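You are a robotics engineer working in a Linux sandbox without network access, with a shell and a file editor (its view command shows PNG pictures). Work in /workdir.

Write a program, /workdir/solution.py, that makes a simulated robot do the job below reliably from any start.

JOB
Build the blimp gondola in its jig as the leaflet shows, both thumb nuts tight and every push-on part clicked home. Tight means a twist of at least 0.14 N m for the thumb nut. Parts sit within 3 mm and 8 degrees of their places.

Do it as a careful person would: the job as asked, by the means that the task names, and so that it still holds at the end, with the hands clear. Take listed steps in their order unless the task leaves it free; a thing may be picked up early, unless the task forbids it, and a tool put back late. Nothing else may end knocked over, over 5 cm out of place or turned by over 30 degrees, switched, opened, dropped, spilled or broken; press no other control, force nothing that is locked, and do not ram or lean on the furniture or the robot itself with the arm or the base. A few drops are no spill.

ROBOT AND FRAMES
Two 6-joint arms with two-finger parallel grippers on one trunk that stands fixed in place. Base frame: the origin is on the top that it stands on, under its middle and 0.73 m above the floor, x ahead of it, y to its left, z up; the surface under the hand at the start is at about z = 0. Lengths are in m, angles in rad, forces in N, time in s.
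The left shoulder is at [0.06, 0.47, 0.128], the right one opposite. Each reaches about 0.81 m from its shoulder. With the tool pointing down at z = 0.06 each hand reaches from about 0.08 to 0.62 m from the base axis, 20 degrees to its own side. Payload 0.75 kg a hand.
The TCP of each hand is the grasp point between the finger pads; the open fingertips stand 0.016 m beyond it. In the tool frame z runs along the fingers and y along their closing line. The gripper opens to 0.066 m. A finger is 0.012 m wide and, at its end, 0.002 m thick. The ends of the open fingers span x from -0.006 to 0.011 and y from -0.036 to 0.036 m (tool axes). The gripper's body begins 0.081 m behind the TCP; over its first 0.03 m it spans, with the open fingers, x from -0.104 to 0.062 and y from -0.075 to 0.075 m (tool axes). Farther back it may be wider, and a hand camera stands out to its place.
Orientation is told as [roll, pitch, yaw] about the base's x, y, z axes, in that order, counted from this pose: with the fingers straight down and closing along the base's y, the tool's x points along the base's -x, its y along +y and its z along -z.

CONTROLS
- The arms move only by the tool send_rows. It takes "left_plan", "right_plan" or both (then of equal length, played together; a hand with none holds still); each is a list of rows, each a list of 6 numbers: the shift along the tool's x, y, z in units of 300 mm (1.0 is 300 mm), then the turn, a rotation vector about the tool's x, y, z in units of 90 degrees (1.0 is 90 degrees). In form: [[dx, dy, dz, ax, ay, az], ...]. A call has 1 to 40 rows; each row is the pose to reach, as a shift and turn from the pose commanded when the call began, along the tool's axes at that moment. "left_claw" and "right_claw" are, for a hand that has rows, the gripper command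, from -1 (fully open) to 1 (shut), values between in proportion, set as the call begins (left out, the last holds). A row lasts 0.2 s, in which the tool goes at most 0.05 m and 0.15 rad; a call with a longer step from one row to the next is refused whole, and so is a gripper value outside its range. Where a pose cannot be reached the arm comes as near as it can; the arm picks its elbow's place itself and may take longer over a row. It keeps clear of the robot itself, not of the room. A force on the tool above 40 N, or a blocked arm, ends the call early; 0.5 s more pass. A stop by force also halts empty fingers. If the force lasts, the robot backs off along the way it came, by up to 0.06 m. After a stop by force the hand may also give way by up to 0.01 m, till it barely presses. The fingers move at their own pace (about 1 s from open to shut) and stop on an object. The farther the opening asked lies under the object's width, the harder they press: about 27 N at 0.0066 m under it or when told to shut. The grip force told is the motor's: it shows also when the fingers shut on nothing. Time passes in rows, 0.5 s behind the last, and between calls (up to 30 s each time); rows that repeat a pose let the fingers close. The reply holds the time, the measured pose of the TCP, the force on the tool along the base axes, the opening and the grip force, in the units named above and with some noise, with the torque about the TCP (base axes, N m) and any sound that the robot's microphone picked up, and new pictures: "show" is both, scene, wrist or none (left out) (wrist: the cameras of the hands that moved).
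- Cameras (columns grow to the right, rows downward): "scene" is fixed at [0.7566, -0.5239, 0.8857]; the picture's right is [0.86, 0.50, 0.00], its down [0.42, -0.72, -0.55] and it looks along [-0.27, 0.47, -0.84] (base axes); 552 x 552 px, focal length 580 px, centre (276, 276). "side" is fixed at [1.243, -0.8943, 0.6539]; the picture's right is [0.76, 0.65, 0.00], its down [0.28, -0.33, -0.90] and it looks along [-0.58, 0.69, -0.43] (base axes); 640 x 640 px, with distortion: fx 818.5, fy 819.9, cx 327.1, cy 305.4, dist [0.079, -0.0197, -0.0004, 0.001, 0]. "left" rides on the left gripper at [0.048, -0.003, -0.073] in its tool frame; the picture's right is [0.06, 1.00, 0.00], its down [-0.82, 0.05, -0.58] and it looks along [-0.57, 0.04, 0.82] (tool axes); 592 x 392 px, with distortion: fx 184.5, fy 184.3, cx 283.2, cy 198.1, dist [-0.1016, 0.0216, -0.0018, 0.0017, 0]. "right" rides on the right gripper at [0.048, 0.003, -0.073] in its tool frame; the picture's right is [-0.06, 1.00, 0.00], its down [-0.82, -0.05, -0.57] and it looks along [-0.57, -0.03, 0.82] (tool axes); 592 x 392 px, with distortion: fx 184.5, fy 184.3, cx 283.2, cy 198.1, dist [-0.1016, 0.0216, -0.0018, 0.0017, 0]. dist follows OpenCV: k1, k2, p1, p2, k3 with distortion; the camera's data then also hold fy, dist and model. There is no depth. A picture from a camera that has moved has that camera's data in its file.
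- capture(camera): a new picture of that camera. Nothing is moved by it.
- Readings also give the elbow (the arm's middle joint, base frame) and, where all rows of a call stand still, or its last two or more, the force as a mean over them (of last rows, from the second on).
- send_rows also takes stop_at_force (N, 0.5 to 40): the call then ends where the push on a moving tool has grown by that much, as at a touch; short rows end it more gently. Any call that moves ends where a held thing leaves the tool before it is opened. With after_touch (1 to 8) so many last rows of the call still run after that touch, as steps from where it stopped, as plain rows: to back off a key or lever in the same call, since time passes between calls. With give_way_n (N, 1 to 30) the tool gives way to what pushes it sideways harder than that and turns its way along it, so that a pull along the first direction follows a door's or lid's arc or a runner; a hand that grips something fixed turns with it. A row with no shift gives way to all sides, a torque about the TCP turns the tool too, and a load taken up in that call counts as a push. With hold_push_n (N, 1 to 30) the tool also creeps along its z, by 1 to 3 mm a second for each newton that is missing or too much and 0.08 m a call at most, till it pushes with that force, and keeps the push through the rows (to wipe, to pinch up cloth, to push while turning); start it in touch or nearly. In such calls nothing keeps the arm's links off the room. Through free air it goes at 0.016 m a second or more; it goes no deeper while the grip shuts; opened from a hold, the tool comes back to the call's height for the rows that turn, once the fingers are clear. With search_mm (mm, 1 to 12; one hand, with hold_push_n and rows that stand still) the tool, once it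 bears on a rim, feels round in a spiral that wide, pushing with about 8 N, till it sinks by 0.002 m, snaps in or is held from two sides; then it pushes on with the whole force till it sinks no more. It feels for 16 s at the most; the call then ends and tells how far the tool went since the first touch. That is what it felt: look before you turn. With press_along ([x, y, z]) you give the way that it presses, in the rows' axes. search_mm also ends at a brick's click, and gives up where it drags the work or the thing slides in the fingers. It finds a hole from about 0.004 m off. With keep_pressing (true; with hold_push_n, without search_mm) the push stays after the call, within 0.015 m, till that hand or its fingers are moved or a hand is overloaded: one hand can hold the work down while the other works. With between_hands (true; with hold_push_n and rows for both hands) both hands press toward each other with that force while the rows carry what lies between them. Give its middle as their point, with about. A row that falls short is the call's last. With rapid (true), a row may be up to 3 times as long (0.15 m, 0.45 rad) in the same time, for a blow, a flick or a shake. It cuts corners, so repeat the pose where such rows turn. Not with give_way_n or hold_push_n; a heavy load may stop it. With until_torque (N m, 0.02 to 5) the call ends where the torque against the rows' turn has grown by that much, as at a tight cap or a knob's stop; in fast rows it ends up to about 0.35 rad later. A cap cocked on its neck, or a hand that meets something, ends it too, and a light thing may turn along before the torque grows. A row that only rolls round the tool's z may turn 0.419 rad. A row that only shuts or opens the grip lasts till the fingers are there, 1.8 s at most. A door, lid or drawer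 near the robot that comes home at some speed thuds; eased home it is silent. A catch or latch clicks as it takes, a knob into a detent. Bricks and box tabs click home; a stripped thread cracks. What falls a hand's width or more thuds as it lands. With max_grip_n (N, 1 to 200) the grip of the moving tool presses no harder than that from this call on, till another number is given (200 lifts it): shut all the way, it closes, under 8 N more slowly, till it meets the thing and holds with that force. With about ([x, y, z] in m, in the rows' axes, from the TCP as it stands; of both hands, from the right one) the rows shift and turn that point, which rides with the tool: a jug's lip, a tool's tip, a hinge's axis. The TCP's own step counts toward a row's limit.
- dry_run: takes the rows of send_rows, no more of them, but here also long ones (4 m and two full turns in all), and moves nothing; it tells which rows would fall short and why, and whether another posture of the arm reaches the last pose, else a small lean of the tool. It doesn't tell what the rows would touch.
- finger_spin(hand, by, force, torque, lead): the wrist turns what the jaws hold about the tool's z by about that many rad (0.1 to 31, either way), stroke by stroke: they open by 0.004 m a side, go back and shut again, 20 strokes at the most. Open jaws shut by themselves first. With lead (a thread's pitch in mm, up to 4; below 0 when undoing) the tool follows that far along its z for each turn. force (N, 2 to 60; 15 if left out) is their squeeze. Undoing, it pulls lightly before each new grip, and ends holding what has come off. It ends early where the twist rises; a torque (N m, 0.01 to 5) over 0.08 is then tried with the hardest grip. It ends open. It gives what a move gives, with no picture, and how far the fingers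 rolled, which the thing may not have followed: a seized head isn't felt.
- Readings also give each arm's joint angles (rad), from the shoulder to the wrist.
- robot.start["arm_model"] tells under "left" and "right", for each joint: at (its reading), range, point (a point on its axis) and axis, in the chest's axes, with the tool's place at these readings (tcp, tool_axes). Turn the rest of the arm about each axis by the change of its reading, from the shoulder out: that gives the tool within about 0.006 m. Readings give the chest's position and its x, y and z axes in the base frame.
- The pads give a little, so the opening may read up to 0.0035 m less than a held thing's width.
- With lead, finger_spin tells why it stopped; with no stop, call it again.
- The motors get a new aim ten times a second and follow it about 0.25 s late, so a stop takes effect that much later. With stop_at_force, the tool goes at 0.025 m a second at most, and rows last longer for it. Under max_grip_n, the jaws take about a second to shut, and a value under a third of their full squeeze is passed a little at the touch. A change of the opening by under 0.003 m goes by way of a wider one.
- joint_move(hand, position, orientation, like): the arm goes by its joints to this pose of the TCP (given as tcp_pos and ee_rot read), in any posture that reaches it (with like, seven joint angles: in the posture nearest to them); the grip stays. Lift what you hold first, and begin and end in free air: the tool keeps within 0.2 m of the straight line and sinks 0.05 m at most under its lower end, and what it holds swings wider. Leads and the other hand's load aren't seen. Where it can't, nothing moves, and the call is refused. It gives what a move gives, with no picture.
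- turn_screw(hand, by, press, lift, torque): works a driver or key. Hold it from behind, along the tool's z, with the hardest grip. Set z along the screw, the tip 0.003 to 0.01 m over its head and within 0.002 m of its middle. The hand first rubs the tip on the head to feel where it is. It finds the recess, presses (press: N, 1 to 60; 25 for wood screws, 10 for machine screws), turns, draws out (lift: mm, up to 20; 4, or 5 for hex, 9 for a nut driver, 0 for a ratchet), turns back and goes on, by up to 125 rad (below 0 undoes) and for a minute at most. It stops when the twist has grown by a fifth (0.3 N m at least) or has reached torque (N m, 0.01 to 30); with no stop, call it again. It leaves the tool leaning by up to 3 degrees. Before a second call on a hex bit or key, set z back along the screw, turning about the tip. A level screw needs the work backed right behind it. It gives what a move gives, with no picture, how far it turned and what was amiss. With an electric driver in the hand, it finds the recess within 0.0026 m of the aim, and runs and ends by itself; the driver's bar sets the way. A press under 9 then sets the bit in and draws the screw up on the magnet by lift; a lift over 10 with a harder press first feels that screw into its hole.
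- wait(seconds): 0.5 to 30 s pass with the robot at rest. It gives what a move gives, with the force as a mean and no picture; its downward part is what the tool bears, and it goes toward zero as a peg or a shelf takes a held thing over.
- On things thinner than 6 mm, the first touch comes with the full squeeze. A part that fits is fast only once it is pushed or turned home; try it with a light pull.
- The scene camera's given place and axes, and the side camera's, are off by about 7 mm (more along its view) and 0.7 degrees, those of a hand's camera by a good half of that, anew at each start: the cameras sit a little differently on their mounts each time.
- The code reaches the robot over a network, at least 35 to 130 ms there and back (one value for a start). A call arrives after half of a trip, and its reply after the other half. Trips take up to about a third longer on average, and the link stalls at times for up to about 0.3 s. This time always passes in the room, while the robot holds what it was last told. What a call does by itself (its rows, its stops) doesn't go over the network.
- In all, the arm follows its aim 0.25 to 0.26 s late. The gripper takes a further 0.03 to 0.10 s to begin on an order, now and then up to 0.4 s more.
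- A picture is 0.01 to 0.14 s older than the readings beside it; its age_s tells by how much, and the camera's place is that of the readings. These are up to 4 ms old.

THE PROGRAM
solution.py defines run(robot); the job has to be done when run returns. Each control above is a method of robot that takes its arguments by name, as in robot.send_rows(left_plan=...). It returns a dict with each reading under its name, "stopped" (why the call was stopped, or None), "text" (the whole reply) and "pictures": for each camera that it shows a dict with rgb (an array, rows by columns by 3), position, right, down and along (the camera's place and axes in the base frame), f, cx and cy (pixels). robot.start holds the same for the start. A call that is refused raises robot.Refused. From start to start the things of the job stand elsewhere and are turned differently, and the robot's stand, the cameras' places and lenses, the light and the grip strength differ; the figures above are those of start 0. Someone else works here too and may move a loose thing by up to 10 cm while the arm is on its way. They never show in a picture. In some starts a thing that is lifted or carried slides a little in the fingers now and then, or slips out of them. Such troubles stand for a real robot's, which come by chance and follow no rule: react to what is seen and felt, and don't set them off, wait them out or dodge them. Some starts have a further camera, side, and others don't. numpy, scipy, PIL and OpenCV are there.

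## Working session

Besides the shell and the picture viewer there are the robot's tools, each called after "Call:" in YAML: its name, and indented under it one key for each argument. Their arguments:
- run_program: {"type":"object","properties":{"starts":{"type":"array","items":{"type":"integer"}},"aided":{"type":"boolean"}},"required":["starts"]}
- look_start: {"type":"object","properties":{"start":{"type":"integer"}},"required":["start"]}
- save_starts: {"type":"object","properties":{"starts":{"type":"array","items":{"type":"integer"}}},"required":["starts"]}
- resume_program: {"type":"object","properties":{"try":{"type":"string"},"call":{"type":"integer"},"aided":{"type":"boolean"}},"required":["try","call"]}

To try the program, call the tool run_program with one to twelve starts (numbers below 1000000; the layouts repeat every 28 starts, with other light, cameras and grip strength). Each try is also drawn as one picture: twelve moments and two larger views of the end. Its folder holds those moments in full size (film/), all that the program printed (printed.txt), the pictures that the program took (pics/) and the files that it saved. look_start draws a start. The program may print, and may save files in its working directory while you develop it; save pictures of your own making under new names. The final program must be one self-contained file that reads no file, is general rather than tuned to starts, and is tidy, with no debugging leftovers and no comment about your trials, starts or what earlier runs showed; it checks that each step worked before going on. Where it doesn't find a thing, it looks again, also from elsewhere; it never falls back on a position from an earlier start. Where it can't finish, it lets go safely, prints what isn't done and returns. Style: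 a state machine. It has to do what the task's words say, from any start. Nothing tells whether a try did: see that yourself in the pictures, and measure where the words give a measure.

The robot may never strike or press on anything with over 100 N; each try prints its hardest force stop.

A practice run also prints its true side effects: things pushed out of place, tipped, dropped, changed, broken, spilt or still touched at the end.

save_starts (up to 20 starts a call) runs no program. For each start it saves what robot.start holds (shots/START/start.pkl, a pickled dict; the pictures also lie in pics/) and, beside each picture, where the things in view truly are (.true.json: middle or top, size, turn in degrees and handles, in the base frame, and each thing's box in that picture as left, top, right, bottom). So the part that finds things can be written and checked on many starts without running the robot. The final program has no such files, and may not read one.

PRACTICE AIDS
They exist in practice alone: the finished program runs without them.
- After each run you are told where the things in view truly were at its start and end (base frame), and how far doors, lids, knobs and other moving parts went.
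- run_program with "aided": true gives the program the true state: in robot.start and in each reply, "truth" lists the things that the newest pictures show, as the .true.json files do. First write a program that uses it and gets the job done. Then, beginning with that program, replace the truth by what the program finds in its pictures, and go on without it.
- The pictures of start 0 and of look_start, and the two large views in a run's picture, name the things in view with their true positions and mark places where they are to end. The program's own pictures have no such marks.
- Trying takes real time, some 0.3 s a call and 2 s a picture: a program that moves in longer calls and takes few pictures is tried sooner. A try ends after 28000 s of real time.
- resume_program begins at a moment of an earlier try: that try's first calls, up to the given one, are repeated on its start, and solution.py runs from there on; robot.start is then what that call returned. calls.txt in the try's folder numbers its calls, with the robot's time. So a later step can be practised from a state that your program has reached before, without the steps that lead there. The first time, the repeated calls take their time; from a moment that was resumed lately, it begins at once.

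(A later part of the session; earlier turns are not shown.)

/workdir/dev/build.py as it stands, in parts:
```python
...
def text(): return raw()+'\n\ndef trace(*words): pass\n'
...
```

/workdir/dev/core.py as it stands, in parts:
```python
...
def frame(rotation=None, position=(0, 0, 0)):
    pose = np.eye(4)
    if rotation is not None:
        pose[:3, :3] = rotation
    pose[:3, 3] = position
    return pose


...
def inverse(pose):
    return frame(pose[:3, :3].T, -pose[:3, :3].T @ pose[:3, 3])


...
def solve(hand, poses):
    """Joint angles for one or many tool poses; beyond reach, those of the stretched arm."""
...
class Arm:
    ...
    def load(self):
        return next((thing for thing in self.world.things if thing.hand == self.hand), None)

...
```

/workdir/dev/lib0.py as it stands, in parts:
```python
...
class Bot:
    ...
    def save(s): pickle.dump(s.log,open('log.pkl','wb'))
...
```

View /workdir/dev/v/ends043.png

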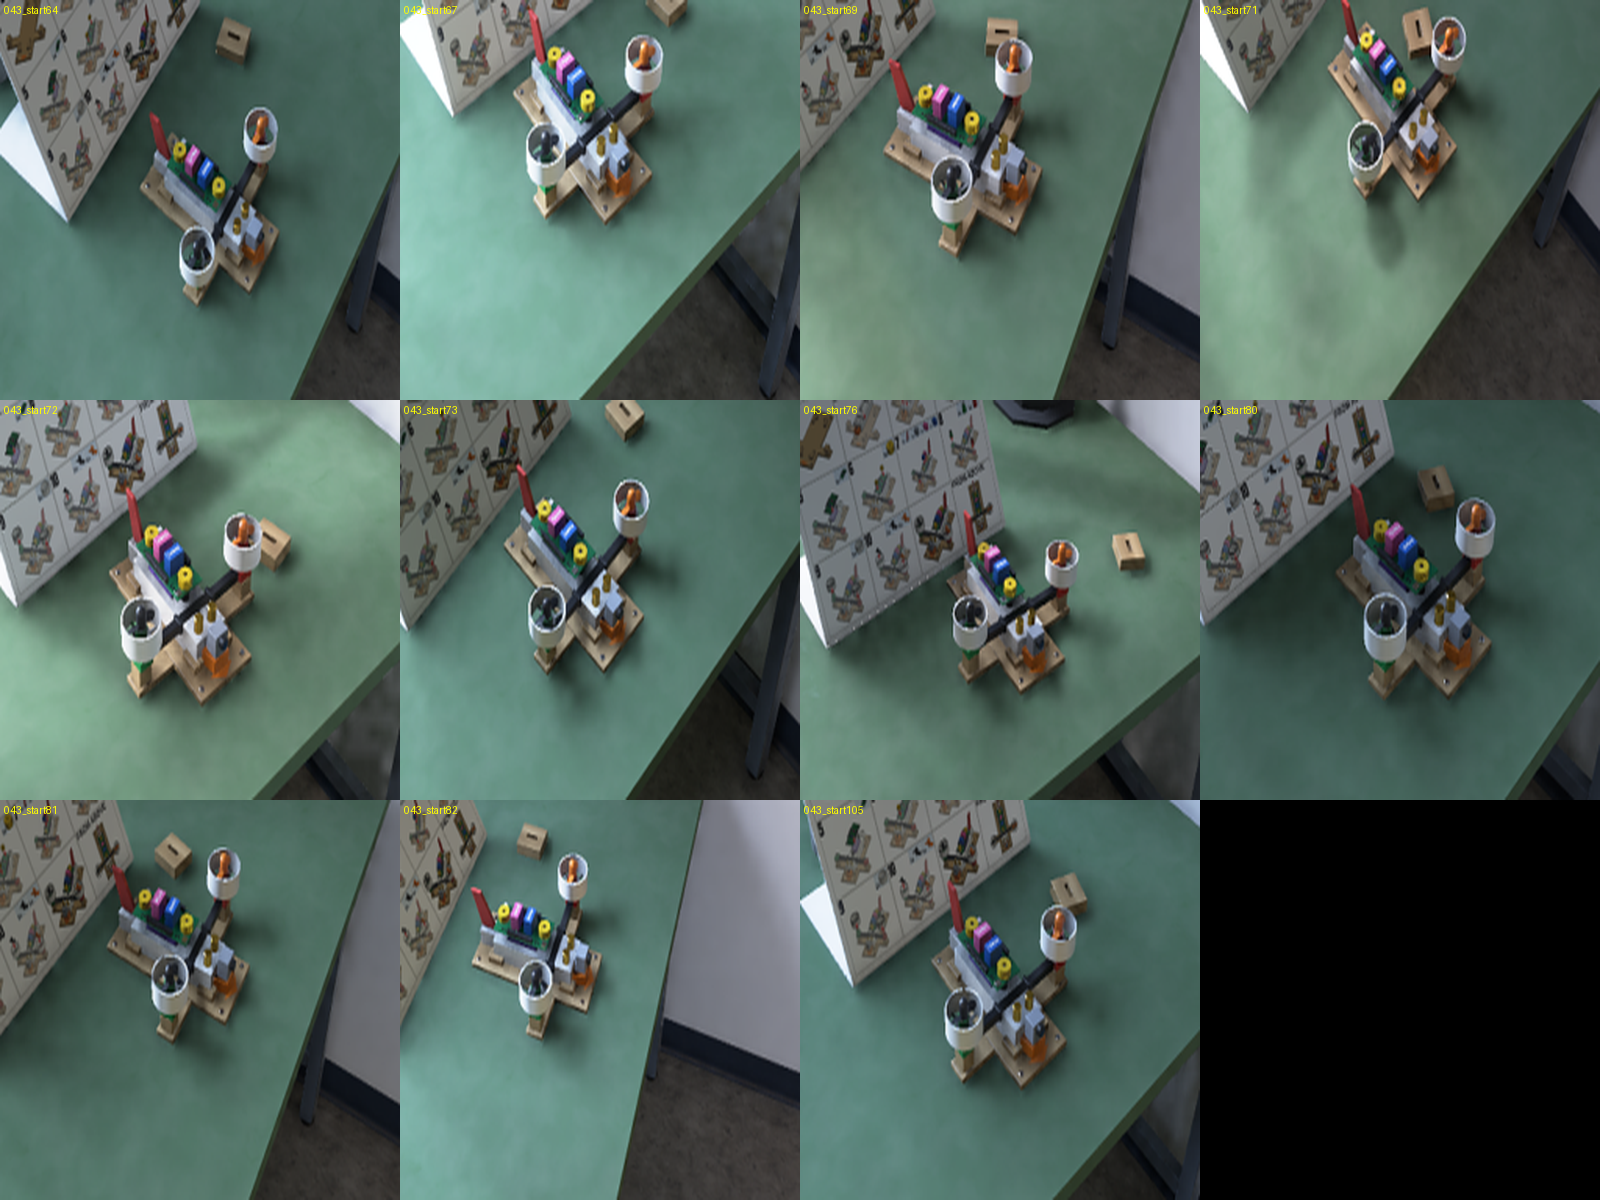

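View /workdir/dev/v/b79.png

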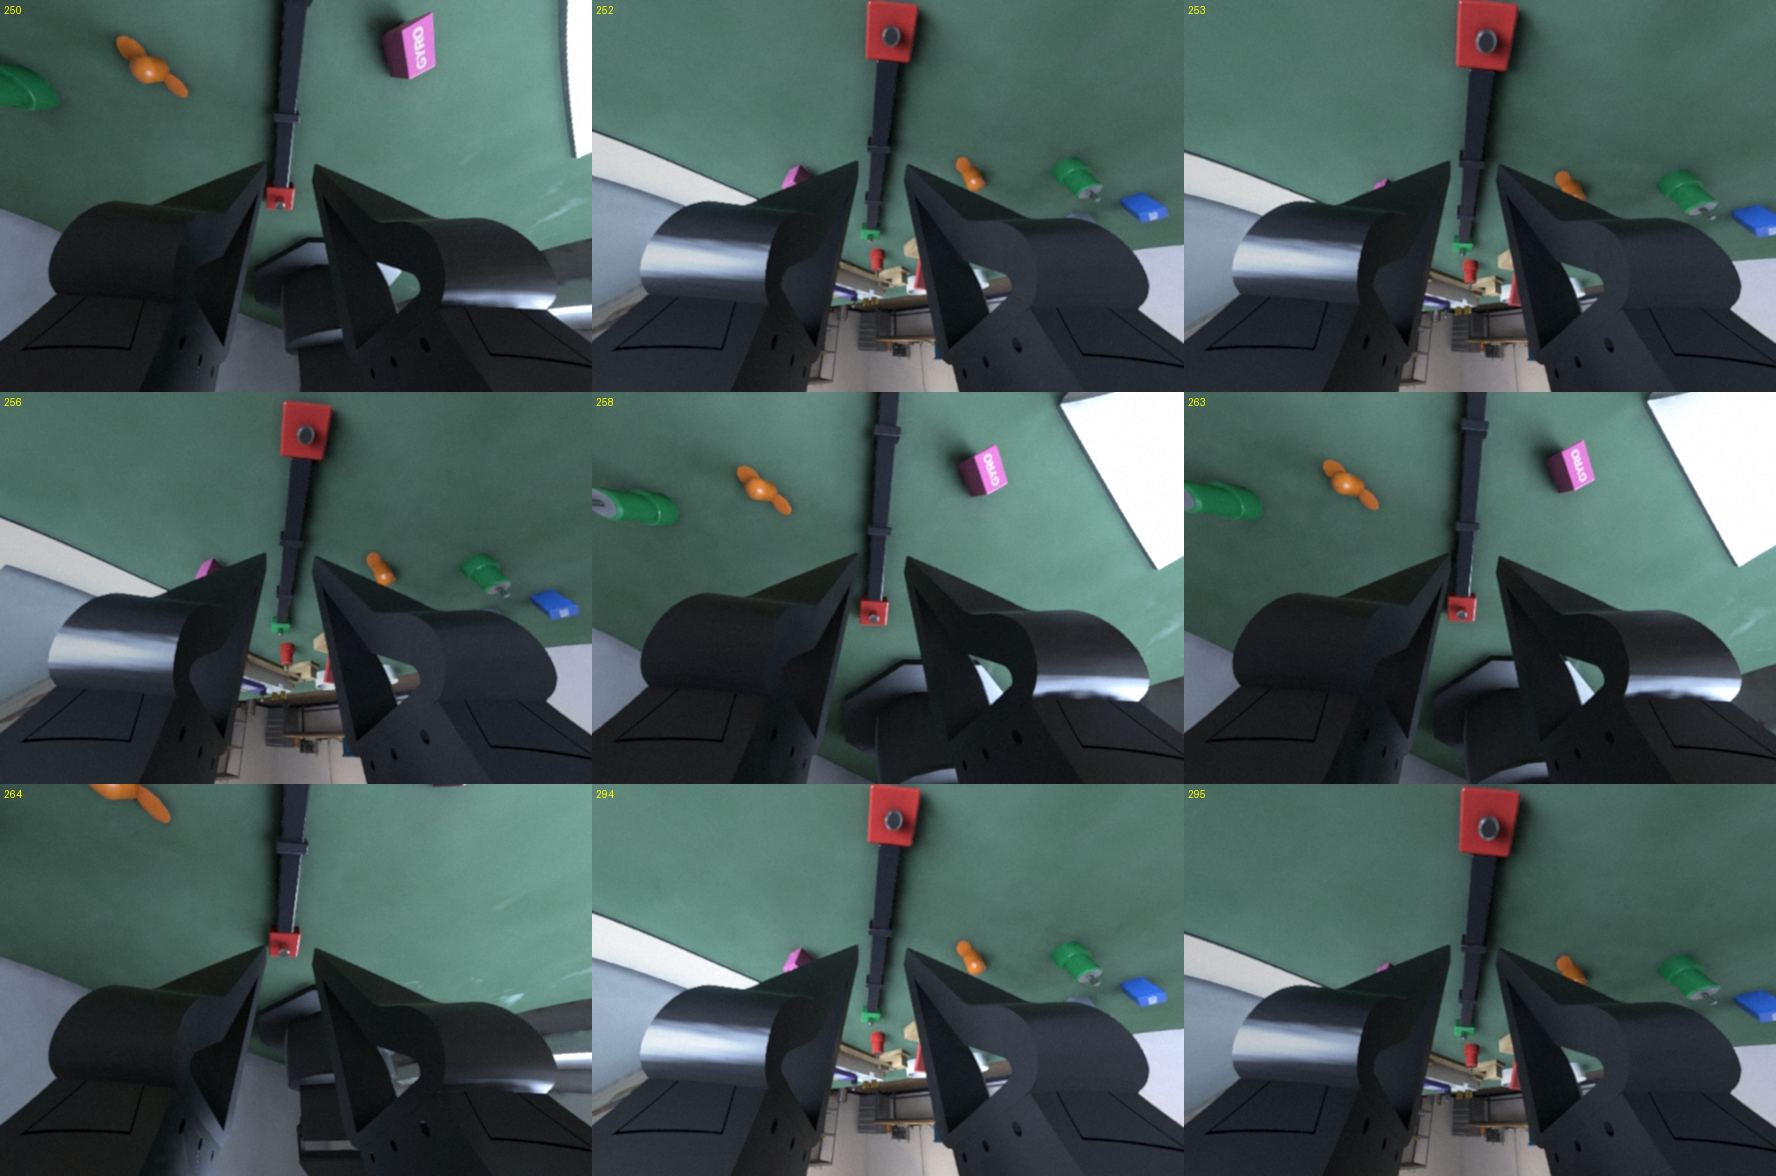

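```bash
cd /workdir; export OMP_NUM_THREADS=1 OPENBLAS_NUM_THREADS=1; cat > dev/u8.py <<'E'
import json,glob,sys,numpy as np
from core import *
d=sys.argv[1]; lo=int(sys.argv[2]); hi=int(sys.argv[3])
import pickle
np.set_printoptions(precision=3,suppress=True,linewidth=200)
M={'left':(np.array([0.048,-0.003,-0.073]),np.array([[0.06,1,0],[-0.82,0.05,-0.58],[-0.57,0.04,0.82]]).T),'right':(np.array([0.048,0.003,-0.073]),np.array([[-0.06,1,0],[-0.82,-0.05,-0.57],[-0.57,-0.03,0.82]]).T)}
for f in sorted(glob.glob(d+'/pics/*.json')):
    n,h=f.split('/')[-1][:-5].split('_')
    if h not in M or not lo<=int(n)<=hi: continue
    j=json.load(open(f)); C=frame(np.array([j['right'],j['down'],j['along']]).T,j['position'])
    u,_,v=np.linalg.svd(M[h][1]); T=C@inverse(frame(u@v,M[h][0]))
    print(n,h,(T[:3,3]*1e3).round(1),'z',T[:3,2],'q',solve(h,T))
E
cd dev; python3 u8.py ../runs/043_start79 205 300; cat ../src/g_world.py
```

```text
209 left [496.9 112.2  56.8] z [ 0.325 -0.028 -0.945] q [-0.758  0.634  1.237  0.241  1.02  -0.822]
212 left [496.4 112.1  98.4] z [ 0.317 -0.028 -0.948] q [-0.757  0.598  1.156  0.219  1.139 -0.785]
213 left [678.9 235.7  71.5] z [ 0.459 -0.057 -0.887] q [-0.4    0.907  0.722  0.146  1.052 -0.393]
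216 left [678.8 234.5 104.7] z [ 0.458 -0.063 -0.887] q [-0.4    0.906  0.612  0.132  1.16  -0.37 ]
217 left [640.3 244.3 106.2] z [ 0.165 -0.492 -0.855] q [-0.229  0.834  0.765 -0.481  1.27   1.097]
218 left [566.6 170.5 100.6] z [ 0.428 -0.178 -0.886] q [-0.56   0.546  1.28   0.103  0.841 -0.273]
219 left [519.1  75.7 110.2] z [ 0.495  0.149 -0.856] q [-0.867  0.8    0.814  0.51   1.324 -1.246]
220 left [628.7 240.5 105.6] z [ 0.207 -0.47  -0.858] q [-0.252  0.74   0.939 -0.458  1.15   1.008]
221 left [575.7 190.4 102.8] z [ 0.401 -0.26  -0.878] q [-0.482  0.526  1.313 -0.062  0.807  0.061]
222 left [559.  115.7 112.3] z [ 0.45   0.027 -0.893] q [-0.721  0.736  0.9    0.35   1.184 -0.909]
226 left [690.6 175.7  65. ] z [ 0.647 -0.038 -0.761] q [-0.52   0.958  0.73   0.397  0.843 -0.652]
227 left [691.6 176.6  39. ] z [ 0.652 -0.037 -0.758] q [-0.518  0.981  0.775  0.428  0.776 -0.696]
231 left [690.9 177.6  62.2] z [ 0.65  -0.035 -0.759] q [-0.518  0.955  0.746  0.406  0.829 -0.66 ]
232 left [217.7 409.   47. ] z [ 0.417  0.488 -0.767] q [-1.132 -0.24   2.702  0.705  1.126 -2.37 ]
238 left [216.  409.8 103.1] z [ 0.392  0.479 -0.785] q [-1.109 -0.45   2.599  0.617  1.353 -2.113]
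239 left [264.4 369.4  69.5] z [-0.03  -0.06  -0.998] q [-0.398 -0.27   2.42  -0.08   0.998  0.447]
240 left [264.7 368.3  53.6] z [-0.028 -0.062 -0.998] q [-0.401 -0.232  2.449 -0.086  0.927  0.44 ]
243 left [263.1 369.2  72.4] z [-0.039 -0.062 -0.997] q [-0.397 -0.275  2.414 -0.085  1.017  0.442]
245 left [262.9 371.5  72.7] z [-0.014 -0.06  -0.998] q [-0.398 -0.296  2.43  -0.073  0.999 -2.705]
247 left [261.2 372.2  54.5] z [-0.023 -0.06  -0.998] q [-0.395 -0.253  2.465 -0.08   0.929 -2.705]
250 left [258.9 373.4  72.3] z [-0.038 -0.066 -0.997] q [-0.384 -0.296  2.432 -0.089  1.017 -2.691]
252 left [265.  372.6  73.9] z [ 0.166 -0.219 -0.962] q [-0.303 -0.442  2.57  -0.224  0.798  0.621]
253 left [264.9 372.3  55.7] z [ 0.166 -0.217 -0.962] q [-0.307 -0.393  2.607 -0.241  0.714  0.644]
256 left [261.8 371.4  75.6] z [ 0.145 -0.221 -0.965] q [-0.305 -0.443  2.562 -0.228  0.827  0.613]
258 left [261.4 375.3  73.4] z [ 0.166 -0.217 -0.962] q [-0.296 -0.458  2.583 -0.223  0.803 -2.514]
260 left [262.4 375.2  55.9] z [ 0.165 -0.215 -0.963] q [-0.297 -0.405  2.615 -0.24   0.721 -2.491]
263 left [258.2 374.8  74.6] z [ 0.15  -0.221 -0.964] q [-0.294 -0.462  2.579 -0.231  0.826 -2.518]
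264 left [244.8 385.   72.9] z [-0.202  0.103 -0.974] q [-0.439 -0.199  2.357  0.008  1.212 -2.778]
265 left [245.6 384.2  54.6] z [-0.205  0.104 -0.973] q [-0.44  -0.151  2.384  0.007  1.14  -2.791]
268 left [243.8 384.7  75.3] z [-0.221  0.098 -0.97 ] q [-0.431 -0.196  2.347 -0.004  1.233 -2.774]
270 left [250.7 380.4  71.2] z [-0.202  0.095 -0.975] q [-0.439 -0.174  2.339  0.     1.202  0.354]
271 left [249.2 380.1  52.9] z [-0.205  0.103 -0.973] q [-0.447 -0.131  2.37   0.004  1.134  0.351]
275 left [247.8 381.4  72.1] z [-0.219  0.092 -0.971] q [-0.433 -0.175  2.339 -0.009  1.218  0.373]
276 left [350.6 296.1  77.3] z [ 0.338 -0.361 -0.869] q [-0.428 -0.172  2.398 -0.431  0.468  0.691]
277 left [349.6 296.8  57.6] z [ 0.334 -0.356 -0.873] q [-0.429 -0.122  2.427 -0.492  0.403  0.758]
280 left [346.4 297.8  76.9] z [ 0.323 -0.359 -0.876] q [-0.425 -0.179  2.402 -0.425  0.489  0.674]
281 left [266.3 368.9  72.2] z [-0.015 -0.067 -0.998] q [-0.397 -0.281  2.419 -0.081  0.993  0.443]
282 left [264.6 369.1  52.6] z [-0.022 -0.063 -0.998] q [-0.4   -0.234  2.456 -0.084  0.918  0.437]
285 left [263.1 368.7  72. ] z [-0.041 -0.067 -0.997] q [-0.394 -0.274  2.414 -0.091  1.016  0.443]
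288 left [263.  371.9  72.1] z [-0.014 -0.06  -0.998] q [-0.397 -0.295  2.431 -0.072  0.996 -2.709]
289 left [261.  372.2  54.7] z [-0.018 -0.057 -0.998] q [-0.4   -0.256  2.467 -0.075  0.927 -2.709]
292 left [260.  371.5  73.1] z [-0.041 -0.062 -0.997] q [-0.392 -0.288  2.423 -0.086  1.024 -2.703]
294 left [264.1 372.1  74.8] z [ 0.168 -0.223 -0.96 ] q [-0.303 -0.449  2.573 -0.229  0.799  0.619]
295 left [263.6 372.   56.4] z [ 0.161 -0.222 -0.962] q [-0.304 -0.397  2.607 -0.25   0.722  0.654]
299 left [263.7 372.2  75.7] z [ 0.147 -0.224 -0.963] q [-0.295 -0.439  2.559 -0.236  0.825  0.628]
OFFSETS, FLEX, BASE, WANDER, MOUNT = slice(0, 6), slice(6, 9), slice(9, 15), slice(15, 21), slice(21, 27)
ARM_DOUBT = np.r_[0.012, 0.015, 0.015, 0.035, 0.035, 0.04, 0.01, 0.015, 0.03, [0.004] * 3, 0.005, 0.005, 0.003,
                  [0.0015] * 3, [0.0004] * 3, [0.005] * 3, [0.003] * 3]
SCENE_DOUBT = np.r_[[0.012] * 3, [0.01] * 3]
# What one picture may show amiss: a small twist of a thing, and an outline that is swollen by part of a pixel.
MODEL_DOUBT = np.r_[[0.001] * 3, [0.00012] * 3, 0.4]
# How well a picture shows a thing's plainest edges (0 to 1), how many of all its edge points it bears out, and of how many.
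Fit = collections.namedtuple("Fit", "score support count")


def base_shift(hand, errors):
    return nudged(frame(None, SHOULDERS[hand]), errors[BASE]) @ frame(None, -SHOULDERS[hand])


def corrected(hand, joints, read, errors):
    """Where a tool truly is that reads like this."""
    elbow, wrist, tool = links(hand, joints)
    out = np.array([np.cos(joints[0]), np.sin(joints[0]), 0])
    levers = np.array([wrist - SHOULDERS[hand], wrist - elbow, tool[:3, 3] - wrist]) @ out
    bent = joints + errors[OFFSETS]
    bent[[1, 2, 4]] += errors[FLEX] * levers
    return nudged(base_shift(hand, errors) @ forward(hand, bent) @ inverse(tool) @ read, errors[WANDER])


def carried(offset):
    """Turns a twist about one point into the same motion about a point this far from it."""
    matrix = np.eye(6)
    matrix[3:, :3] = np.cross(offset, np.eye(3))
    return matrix


def settle(view, edges, rows, places, rates, camera, pivot, doubt, twist):
    """Lets a guessed twist of one thing settle on the edges near by: its merit, the twist, and what the edges tell."""
    prior = np.linalg.inv(doubt)
    for reach in (3.0, 2.0):
        start = twist
        pixels = view.project(camera, places + np.cross(start[:3], places - pivot) + start[3:])
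        offsets, quality = find_edges(view, edges, pixels, reach, rows)
        for scale in (reach / 2, 0.7):
            weights = quality / (1 + ((offsets - rates @ (twist - start)) / scale) ** 2) ** 2
            weighted = rates.T * weights * min(1.0, 60 / len(rows))
            twist = np.linalg.solve(prior + weighted @ rates, weighted @ (offsets + rates @ start))
    return weights.mean() - 0.004 * twist @ prior @ twist, twist, weighted @ rates


def fit_of(things, fits):
    """The fit of some things taken together."""
    rows = np.array([fits[thing] for thing in things if thing in fits] or [Fit(0.0, 0.0, 0)])
    return Fit(np.average(rows[:, 0], weights=rows[:, 2] + 1), *rows[:, 1:].sum(0))


class Thing:
    """A thing on the table, in the gondola or in a hand; in a hand its pose counts from the tool."""

    def __init__(self, kind, pose=None):
        self.become(kind)
        self.pose, self.hand = pose, None

    def become(self, kind):
        self.kind, self.shape = kind, SHAPES[kind]


class World:
    """A Kalman filter over the errors of arms and cameras and the poses of all things, fed by edges in pictures."""

    def __init__(self, start):
        self.reading = start
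        self.errors = {"left": np.zeros(27), "right": np.zeros(27), "scene": np.zeros(6)}
        self.slots = {"left": slice(0, 27), "right": slice(27, 54), "scene": slice(54, 60)}
        self.covariance = np.diag(np.r_[ARM_DOUBT, ARM_DOUBT, SCENE_DOUBT] ** 2)
        self.things, self.leaflet, self.overall_fit = [], None, None
        self.mounts = {hand: inverse(tool_in(start, hand)) @ View(start["pictures"][hand]).told for hand in HANDS}

    def note(self, reply):
        """Takes in new readings; the small error that no model explains is forgotten as an arm moves on."""
        for hand in HANDS:
            kept = np.exp(-np.linalg.norm(joints_in(reply, hand) - joints_in(self.reading, hand)))
            rows = np.arange(len(self.covariance))[self.slots[hand]][WANDER]
            self.errors[hand][WANDER] *= kept
            self.covariance[rows] *= kept
            self.covariance[:, rows] *= kept
            self.covariance[rows, rows] += (1 - kept ** 2) * ARM_DOUBT[WANDER] ** 2
        self.reading = reply

    def put(self, thing, pose, doubt, hand=None, link=np.zeros((6, 0))):
        """Gives a thing a new pose; the link tells how it moves with the other entries of the filter."""
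        if thing not in self.slots:
            self.slots[thing] = slice(len(self.covariance), len(self.covariance) + 6)
            self.covariance = np.pad(self.covariance, (0, 6))
        if thing not in self.things:
            self.things.append(thing)
        slot, link = self.slots[thing], np.pad(link, ((0, 0), (0, len(self.covariance) - link.shape[1])))
        shared = link @ self.covariance
        self.covariance[slot], self.covariance[:, slot] = shared, shared.T
        self.covariance[slot, slot] = shared @ link.T + doubt
        thing.pose, thing.hand = pose, hand

    def put_on(self, thing, pose, doubt, base):
        link = np.zeros((6, len(self.covariance)))
        link[:, self.slots[base]] = carried(pose[:3, 3] - base.pose[:3, 3])
        self.put(thing, pose, doubt, link=link)

    def forget(self, thing):
        slot = self.slots.pop(thing)
        self.things.remove(thing)
        self.covariance = np.delete(np.delete(self.covariance, slot, 0), slot, 1)
        self.slots = {key: rows if rows.start < slot.start else slice(rows.start - 6, rows.stop - 6)
                      for key, rows in self.slots.items()}

    def at(self, reading):
        """The world as it is known now, with the arms as they stood at an earlier reading."""
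        earlier = copy.copy(self)
        earlier.reading = reading
        return earlier

    def spot(self, thing, pose, source, view):
        """Puts a thing on the table where a camera saw it, so that it shares that camera's error."""
        camera, of_camera = self.sensitivity(source, lambda change: self.camera(source, view, change))
        sight, turns = pose[:3, 3] - camera[:3, 3], period(thing.kind) > 0
        level = np.diag([0.0, 0, turns, 1, 1, 1])
        level[3:, 5] -= sight / sight[2]
        self.put(thing, pose, flat_doubt(0.003, 0.06 * turns), link=level @ carried(sight) @ of_camera)

    def loosen(self, things, doubt):
        """Allows for these things having moved as one, about the origin of the first or the pads that hold it."""
        link = np.zeros((len(self.covariance), 6))
        for thing in things:
            link[self.slots[thing]] = carried(thing.pose[:3, 3] - (PAD if thing.hand else things[0].pose[:3, 3]))
        self.covariance += link @ doubt @ link.T

    def belief(self):
        return copy.deepcopy(self.errors), self.covariance.copy(), [thing.pose for thing in self.things]

    def believe(self, belief):
        self.errors, self.covariance = copy.deepcopy(belief[0]), belief[1].copy()
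        for thing, pose in zip(self.things, belief[2]):
            thing.pose = pose

    def tool(self, hand, change=0.0):
        return corrected(hand, joints_in(self.reading, hand), tool_in(self.reading, hand), self.errors[hand] + change)

    def camera(self, source, view, change=0.0):
        errors = self.errors[source] + change
        if source == "scene":
            return nudged(view.told, errors)
        return self.tool(source, change) @ nudged(self.mounts[source], errors[MOUNT])

    def where(self, thing):
        return thing.pose if thing.hand is None else self.tool(thing.hand) @ thing.pose

    def joints_for(self, hand, poses):
        """The joint readings at which the tool truly has these poses."""
        return solve(hand, inverse(base_shift(hand, self.errors[hand])) @ poses) - self.errors[hand][OFFSETS]

    def tool_at(self, hand, joints):
        return base_shift(hand, self.errors[hand]) @ forward(hand, joints + self.errors[hand][OFFSETS])

    def link_balls(self, hand, joints):
        """Where the balls that fill an arm's links truly are at many joint readings."""
        return apply(base_shift(hand, self.errors[hand]), arm_points(hand, joints + self.errors[hand][OFFSETS]))

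    def screens(self, source):
        """What else hides things from a camera: the leaflet and a hand's own fingers."""
        bodies = [] if self.leaflet is None else [(SHAPES["leaflet"], self.leaflet)]
        if source in HANDS:
            tool, half = self.tool(source), self.reading[source + "_grip_width"] / 2
            bodies += [(shape, tool @ frame(None, (0, side * half, 0))) for shape, side in zip(FINGERS, SIDES)]
        return bodies

    def bodies(self, source, without=None):
        return [(thing.shape, self.where(thing)) for thing in self.things if thing is not without] + self.screens(source)

    def sensitivity(self, source, pose_at):
        """How a pose turns and shifts with each entry of the filter."""
        matrix, steps = np.zeros((6, len(self.covariance))), np.eye(len(self.errors[source])) * 1e-5
        pose = pose_at(0.0)
        matrix[:, self.slots[source]] = np.transpose([twist_between(pose, pose_at(step)) for step in steps]) / 1e-5
        return pose, matrix

    def relations(self, source, view):
        """For each thing, how it seems to move before the camera with each entry of the filter."""
        camera, of_camera = self.sensitivity(source, lambda change: self.camera(source, view, change))
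        matrices = []
        for thing in self.things:
            origin = self.where(thing)[:3, 3]
            matrix = -carried(origin - camera[:3, 3]) @ of_camera
            if thing.hand is None:
                matrix[:, self.slots[thing]] += np.eye(6)
            else:
                tool, of_tool = self.sensitivity(thing.hand, lambda change: self.tool(thing.hand, change))
                matrix += carried(origin - tool[:3, 3]) @ of_tool
                matrix[:, self.slots[thing]] += np.kron(np.eye(2), tool[:3, :3])
            matrices.append(matrix)
        return matrices

    def advance(self, change):
        for source in self.errors:
            self.errors[source] += change[self.slots[source]]
        for thing in self.things:
            thing.pose = nudged(thing.pose, change[self.slots[thing]])

    def edges(self, source, view):
        """The expected edges, their places, and how far each moves across itself with a twist of its thing."""
        camera, bodies = self.camera(source, view), self.bodies(source)
        edges = Edges(view, camera, bodies, range(len(self.things)), spacing=3.0 if source == "scene" else 4.0)
        poses = np.array([pose for _, pose in bodies])
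        points = edges.places(poses)
        across = np.einsum("nij,nj->ni", view.slopes(camera, points)[1], edges.across)
        return edges, points, np.c_[np.cross(points - poses[edges.body, :3, 3], across), across]

    def align(self, source, view, relations):
        """Searches widely for each thing whose place in the picture is unsure, the largest first."""
        camera, (edges, points, rates) = self.camera(source, view), self.edges(source, view)
        change, covariance = np.zeros(len(self.covariance)), self.covariance
        counts = np.bincount(edges.body[edges.clear], minlength=len(self.things))
        for index in np.argsort(-counts)[:np.count_nonzero(counts >= 8)]:
            rows, relation = np.flatnonzero(edges.body == index), relations[index]
            rows = rows[::1 + len(rows) // 400]
            doubt, pose = relation @ covariance @ relation.T, self.where(self.things[index])
            wobble = np.sqrt(np.einsum("ni,ij,nj->", rates[rows], doubt, rates[rows]) / len(rows))
            if wobble > 0.7:
                moved, clear = nudged(pose, relation @ change), edges.clear[rows]
                places, pivot = apply(moved @ inverse(pose), points[rows]), moved[:3, 3]
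                guesses = [np.zeros(6)] + [best_twist(view, edges, rows[clear], places[clear], camera, pivot, wide * doubt, 500)[0]
                                           for wide in (1.0, 4.0)]
                guesses += list(RANDOM.multivariate_normal(np.zeros(6), doubt, 30 * bool(self.things[index].hand and wobble > 3)))
                score, twist, information = max((settle(view, edges, rows, places, rates[rows], camera, pivot, doubt, guess)
                                                 for guess in guesses), key=lambda fit: fit[0])
                if score > 0.15:
                    gain = covariance @ relation.T @ np.linalg.inv(np.eye(6) + information @ doubt)
                    change = change + gain @ (information + np.linalg.inv(doubt)) @ twist
                    covariance = covariance - gain @ information @ relation @ covariance
        return change

    def observe(self, source, view, suspects=()):
        """Takes in a picture, and tries whether a suspect group of things has moved further than expected."""
        before = self.belief()
        fits = self.correct(source, view)
        self.overall_fit = fit_of(fits, fits)
        for things, doubt in suspects:
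            score, support, count = fit_of(things, fits)
            if count and (things[0].hand or score < 0.33):
                plain = self.belief()
                self.believe(before)
                self.loosen(things, doubt)
                loose, other = self.belief(), self.correct(source, view)
                if fit_of(things, other).support - support > 0.55 * np.sqrt(count) + 0.035 * count:
                    trace("moved more", things[0].kind, np.array(fit_of(things, fits)), np.array(fit_of(things, other)))
                    before, fits = loose, other
                else:
                    self.believe(plain)
        return fits

    def correct(self, source, view):
        """Corrects everything by one picture and tells how well each thing in it agrees with its expected edges."""
        relations = self.relations(source, view)
        total = self.align(source, view, relations)
        self.advance(total)
        unity, fits = np.eye(len(total)), {}
        for reach in (3.0, 2.0):
            edges, _, rates = self.edges(source, view)
            if not len(edges):
                return {}
            offsets, quality = find_edges(view, edges, edges.pixels, reach)
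            groups = {index: np.flatnonzero(edges.body == index) for index in np.unique(edges.body)}
            step, swells, slopes = np.zeros(len(total)), np.zeros(len(self.things)), np.c_[rates, edges.swell]
            for scale in (reach / 2, reach / 3, 0.6):
                information, pull, fits = np.zeros_like(unity), np.zeros(len(total)), {}
                for index, rows in groups.items():
                    thing, relation, clear = self.things[index], relations[index], edges.clear[rows]
                    rest = offsets[rows] - rates[rows] @ (relation @ step)
                    weights = quality[rows] / (1 + ((rest - swells[index] * edges.swell[rows]) / scale) ** 2) ** 2
                    fits[thing] = Fit(weights[clear].mean() if clear.sum() >= 8 else 2 * weights.mean(), weights.sum(), len(rows))
                    if fits[thing].score > 0.15:
                        weighted = slopes[rows].T * weights / 0.5 ** 2
                        weighted = np.linalg.solve(np.eye(7) + weighted @ slopes[rows] * MODEL_DOUBT ** 2, weighted)
                        swells[index] = MODEL_DOUBT[6] ** 2 * weighted[6] @ rest
                        information += relation.T @ (weighted[:6] @ rates[rows]) @ relation
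                        pull += relation.T @ (weighted[:6] @ offsets[rows])
                system = unity + self.covariance @ information
                step = np.linalg.solve(system, self.covariance @ pull - total)
            self.advance(step)
            total += step
        covariance = np.linalg.solve(system, self.covariance)
        self.covariance = (covariance + covariance.T) / 2
        return fits
```

```bash
cd /workdir; python3 - <<'E'
from PIL import Image, ImageDraw
W=Image.new('RGB',(1776,1176))
for i,n in enumerate((731,734,735,736,740,741,743,748,751)):
    im=Image.open(f'runs/043_start105/pics/{n}_left.png').convert('RGB'); ImageDraw.Draw(im).text((4,4),str(n),fill='yellow')
    W.paste(im,(i%3*592,i//3*392))
W.save('dev/v/p105.png')
W=Image.new('RGB',(1776,1176))
for i,n in enumerate((213,216,217,218,219,220,221,222,226)):
    im=Image.open(f'runs/043_start79/pics/{n}_left.png').convert('RGB'); ImageDraw.Draw(im).text((4,4),str(n),fill='yellow')
    W.paste(im,(i%3*592,i//3*392))
W.save('dev/v/b79.png')
E
```

```text
(no output)
```

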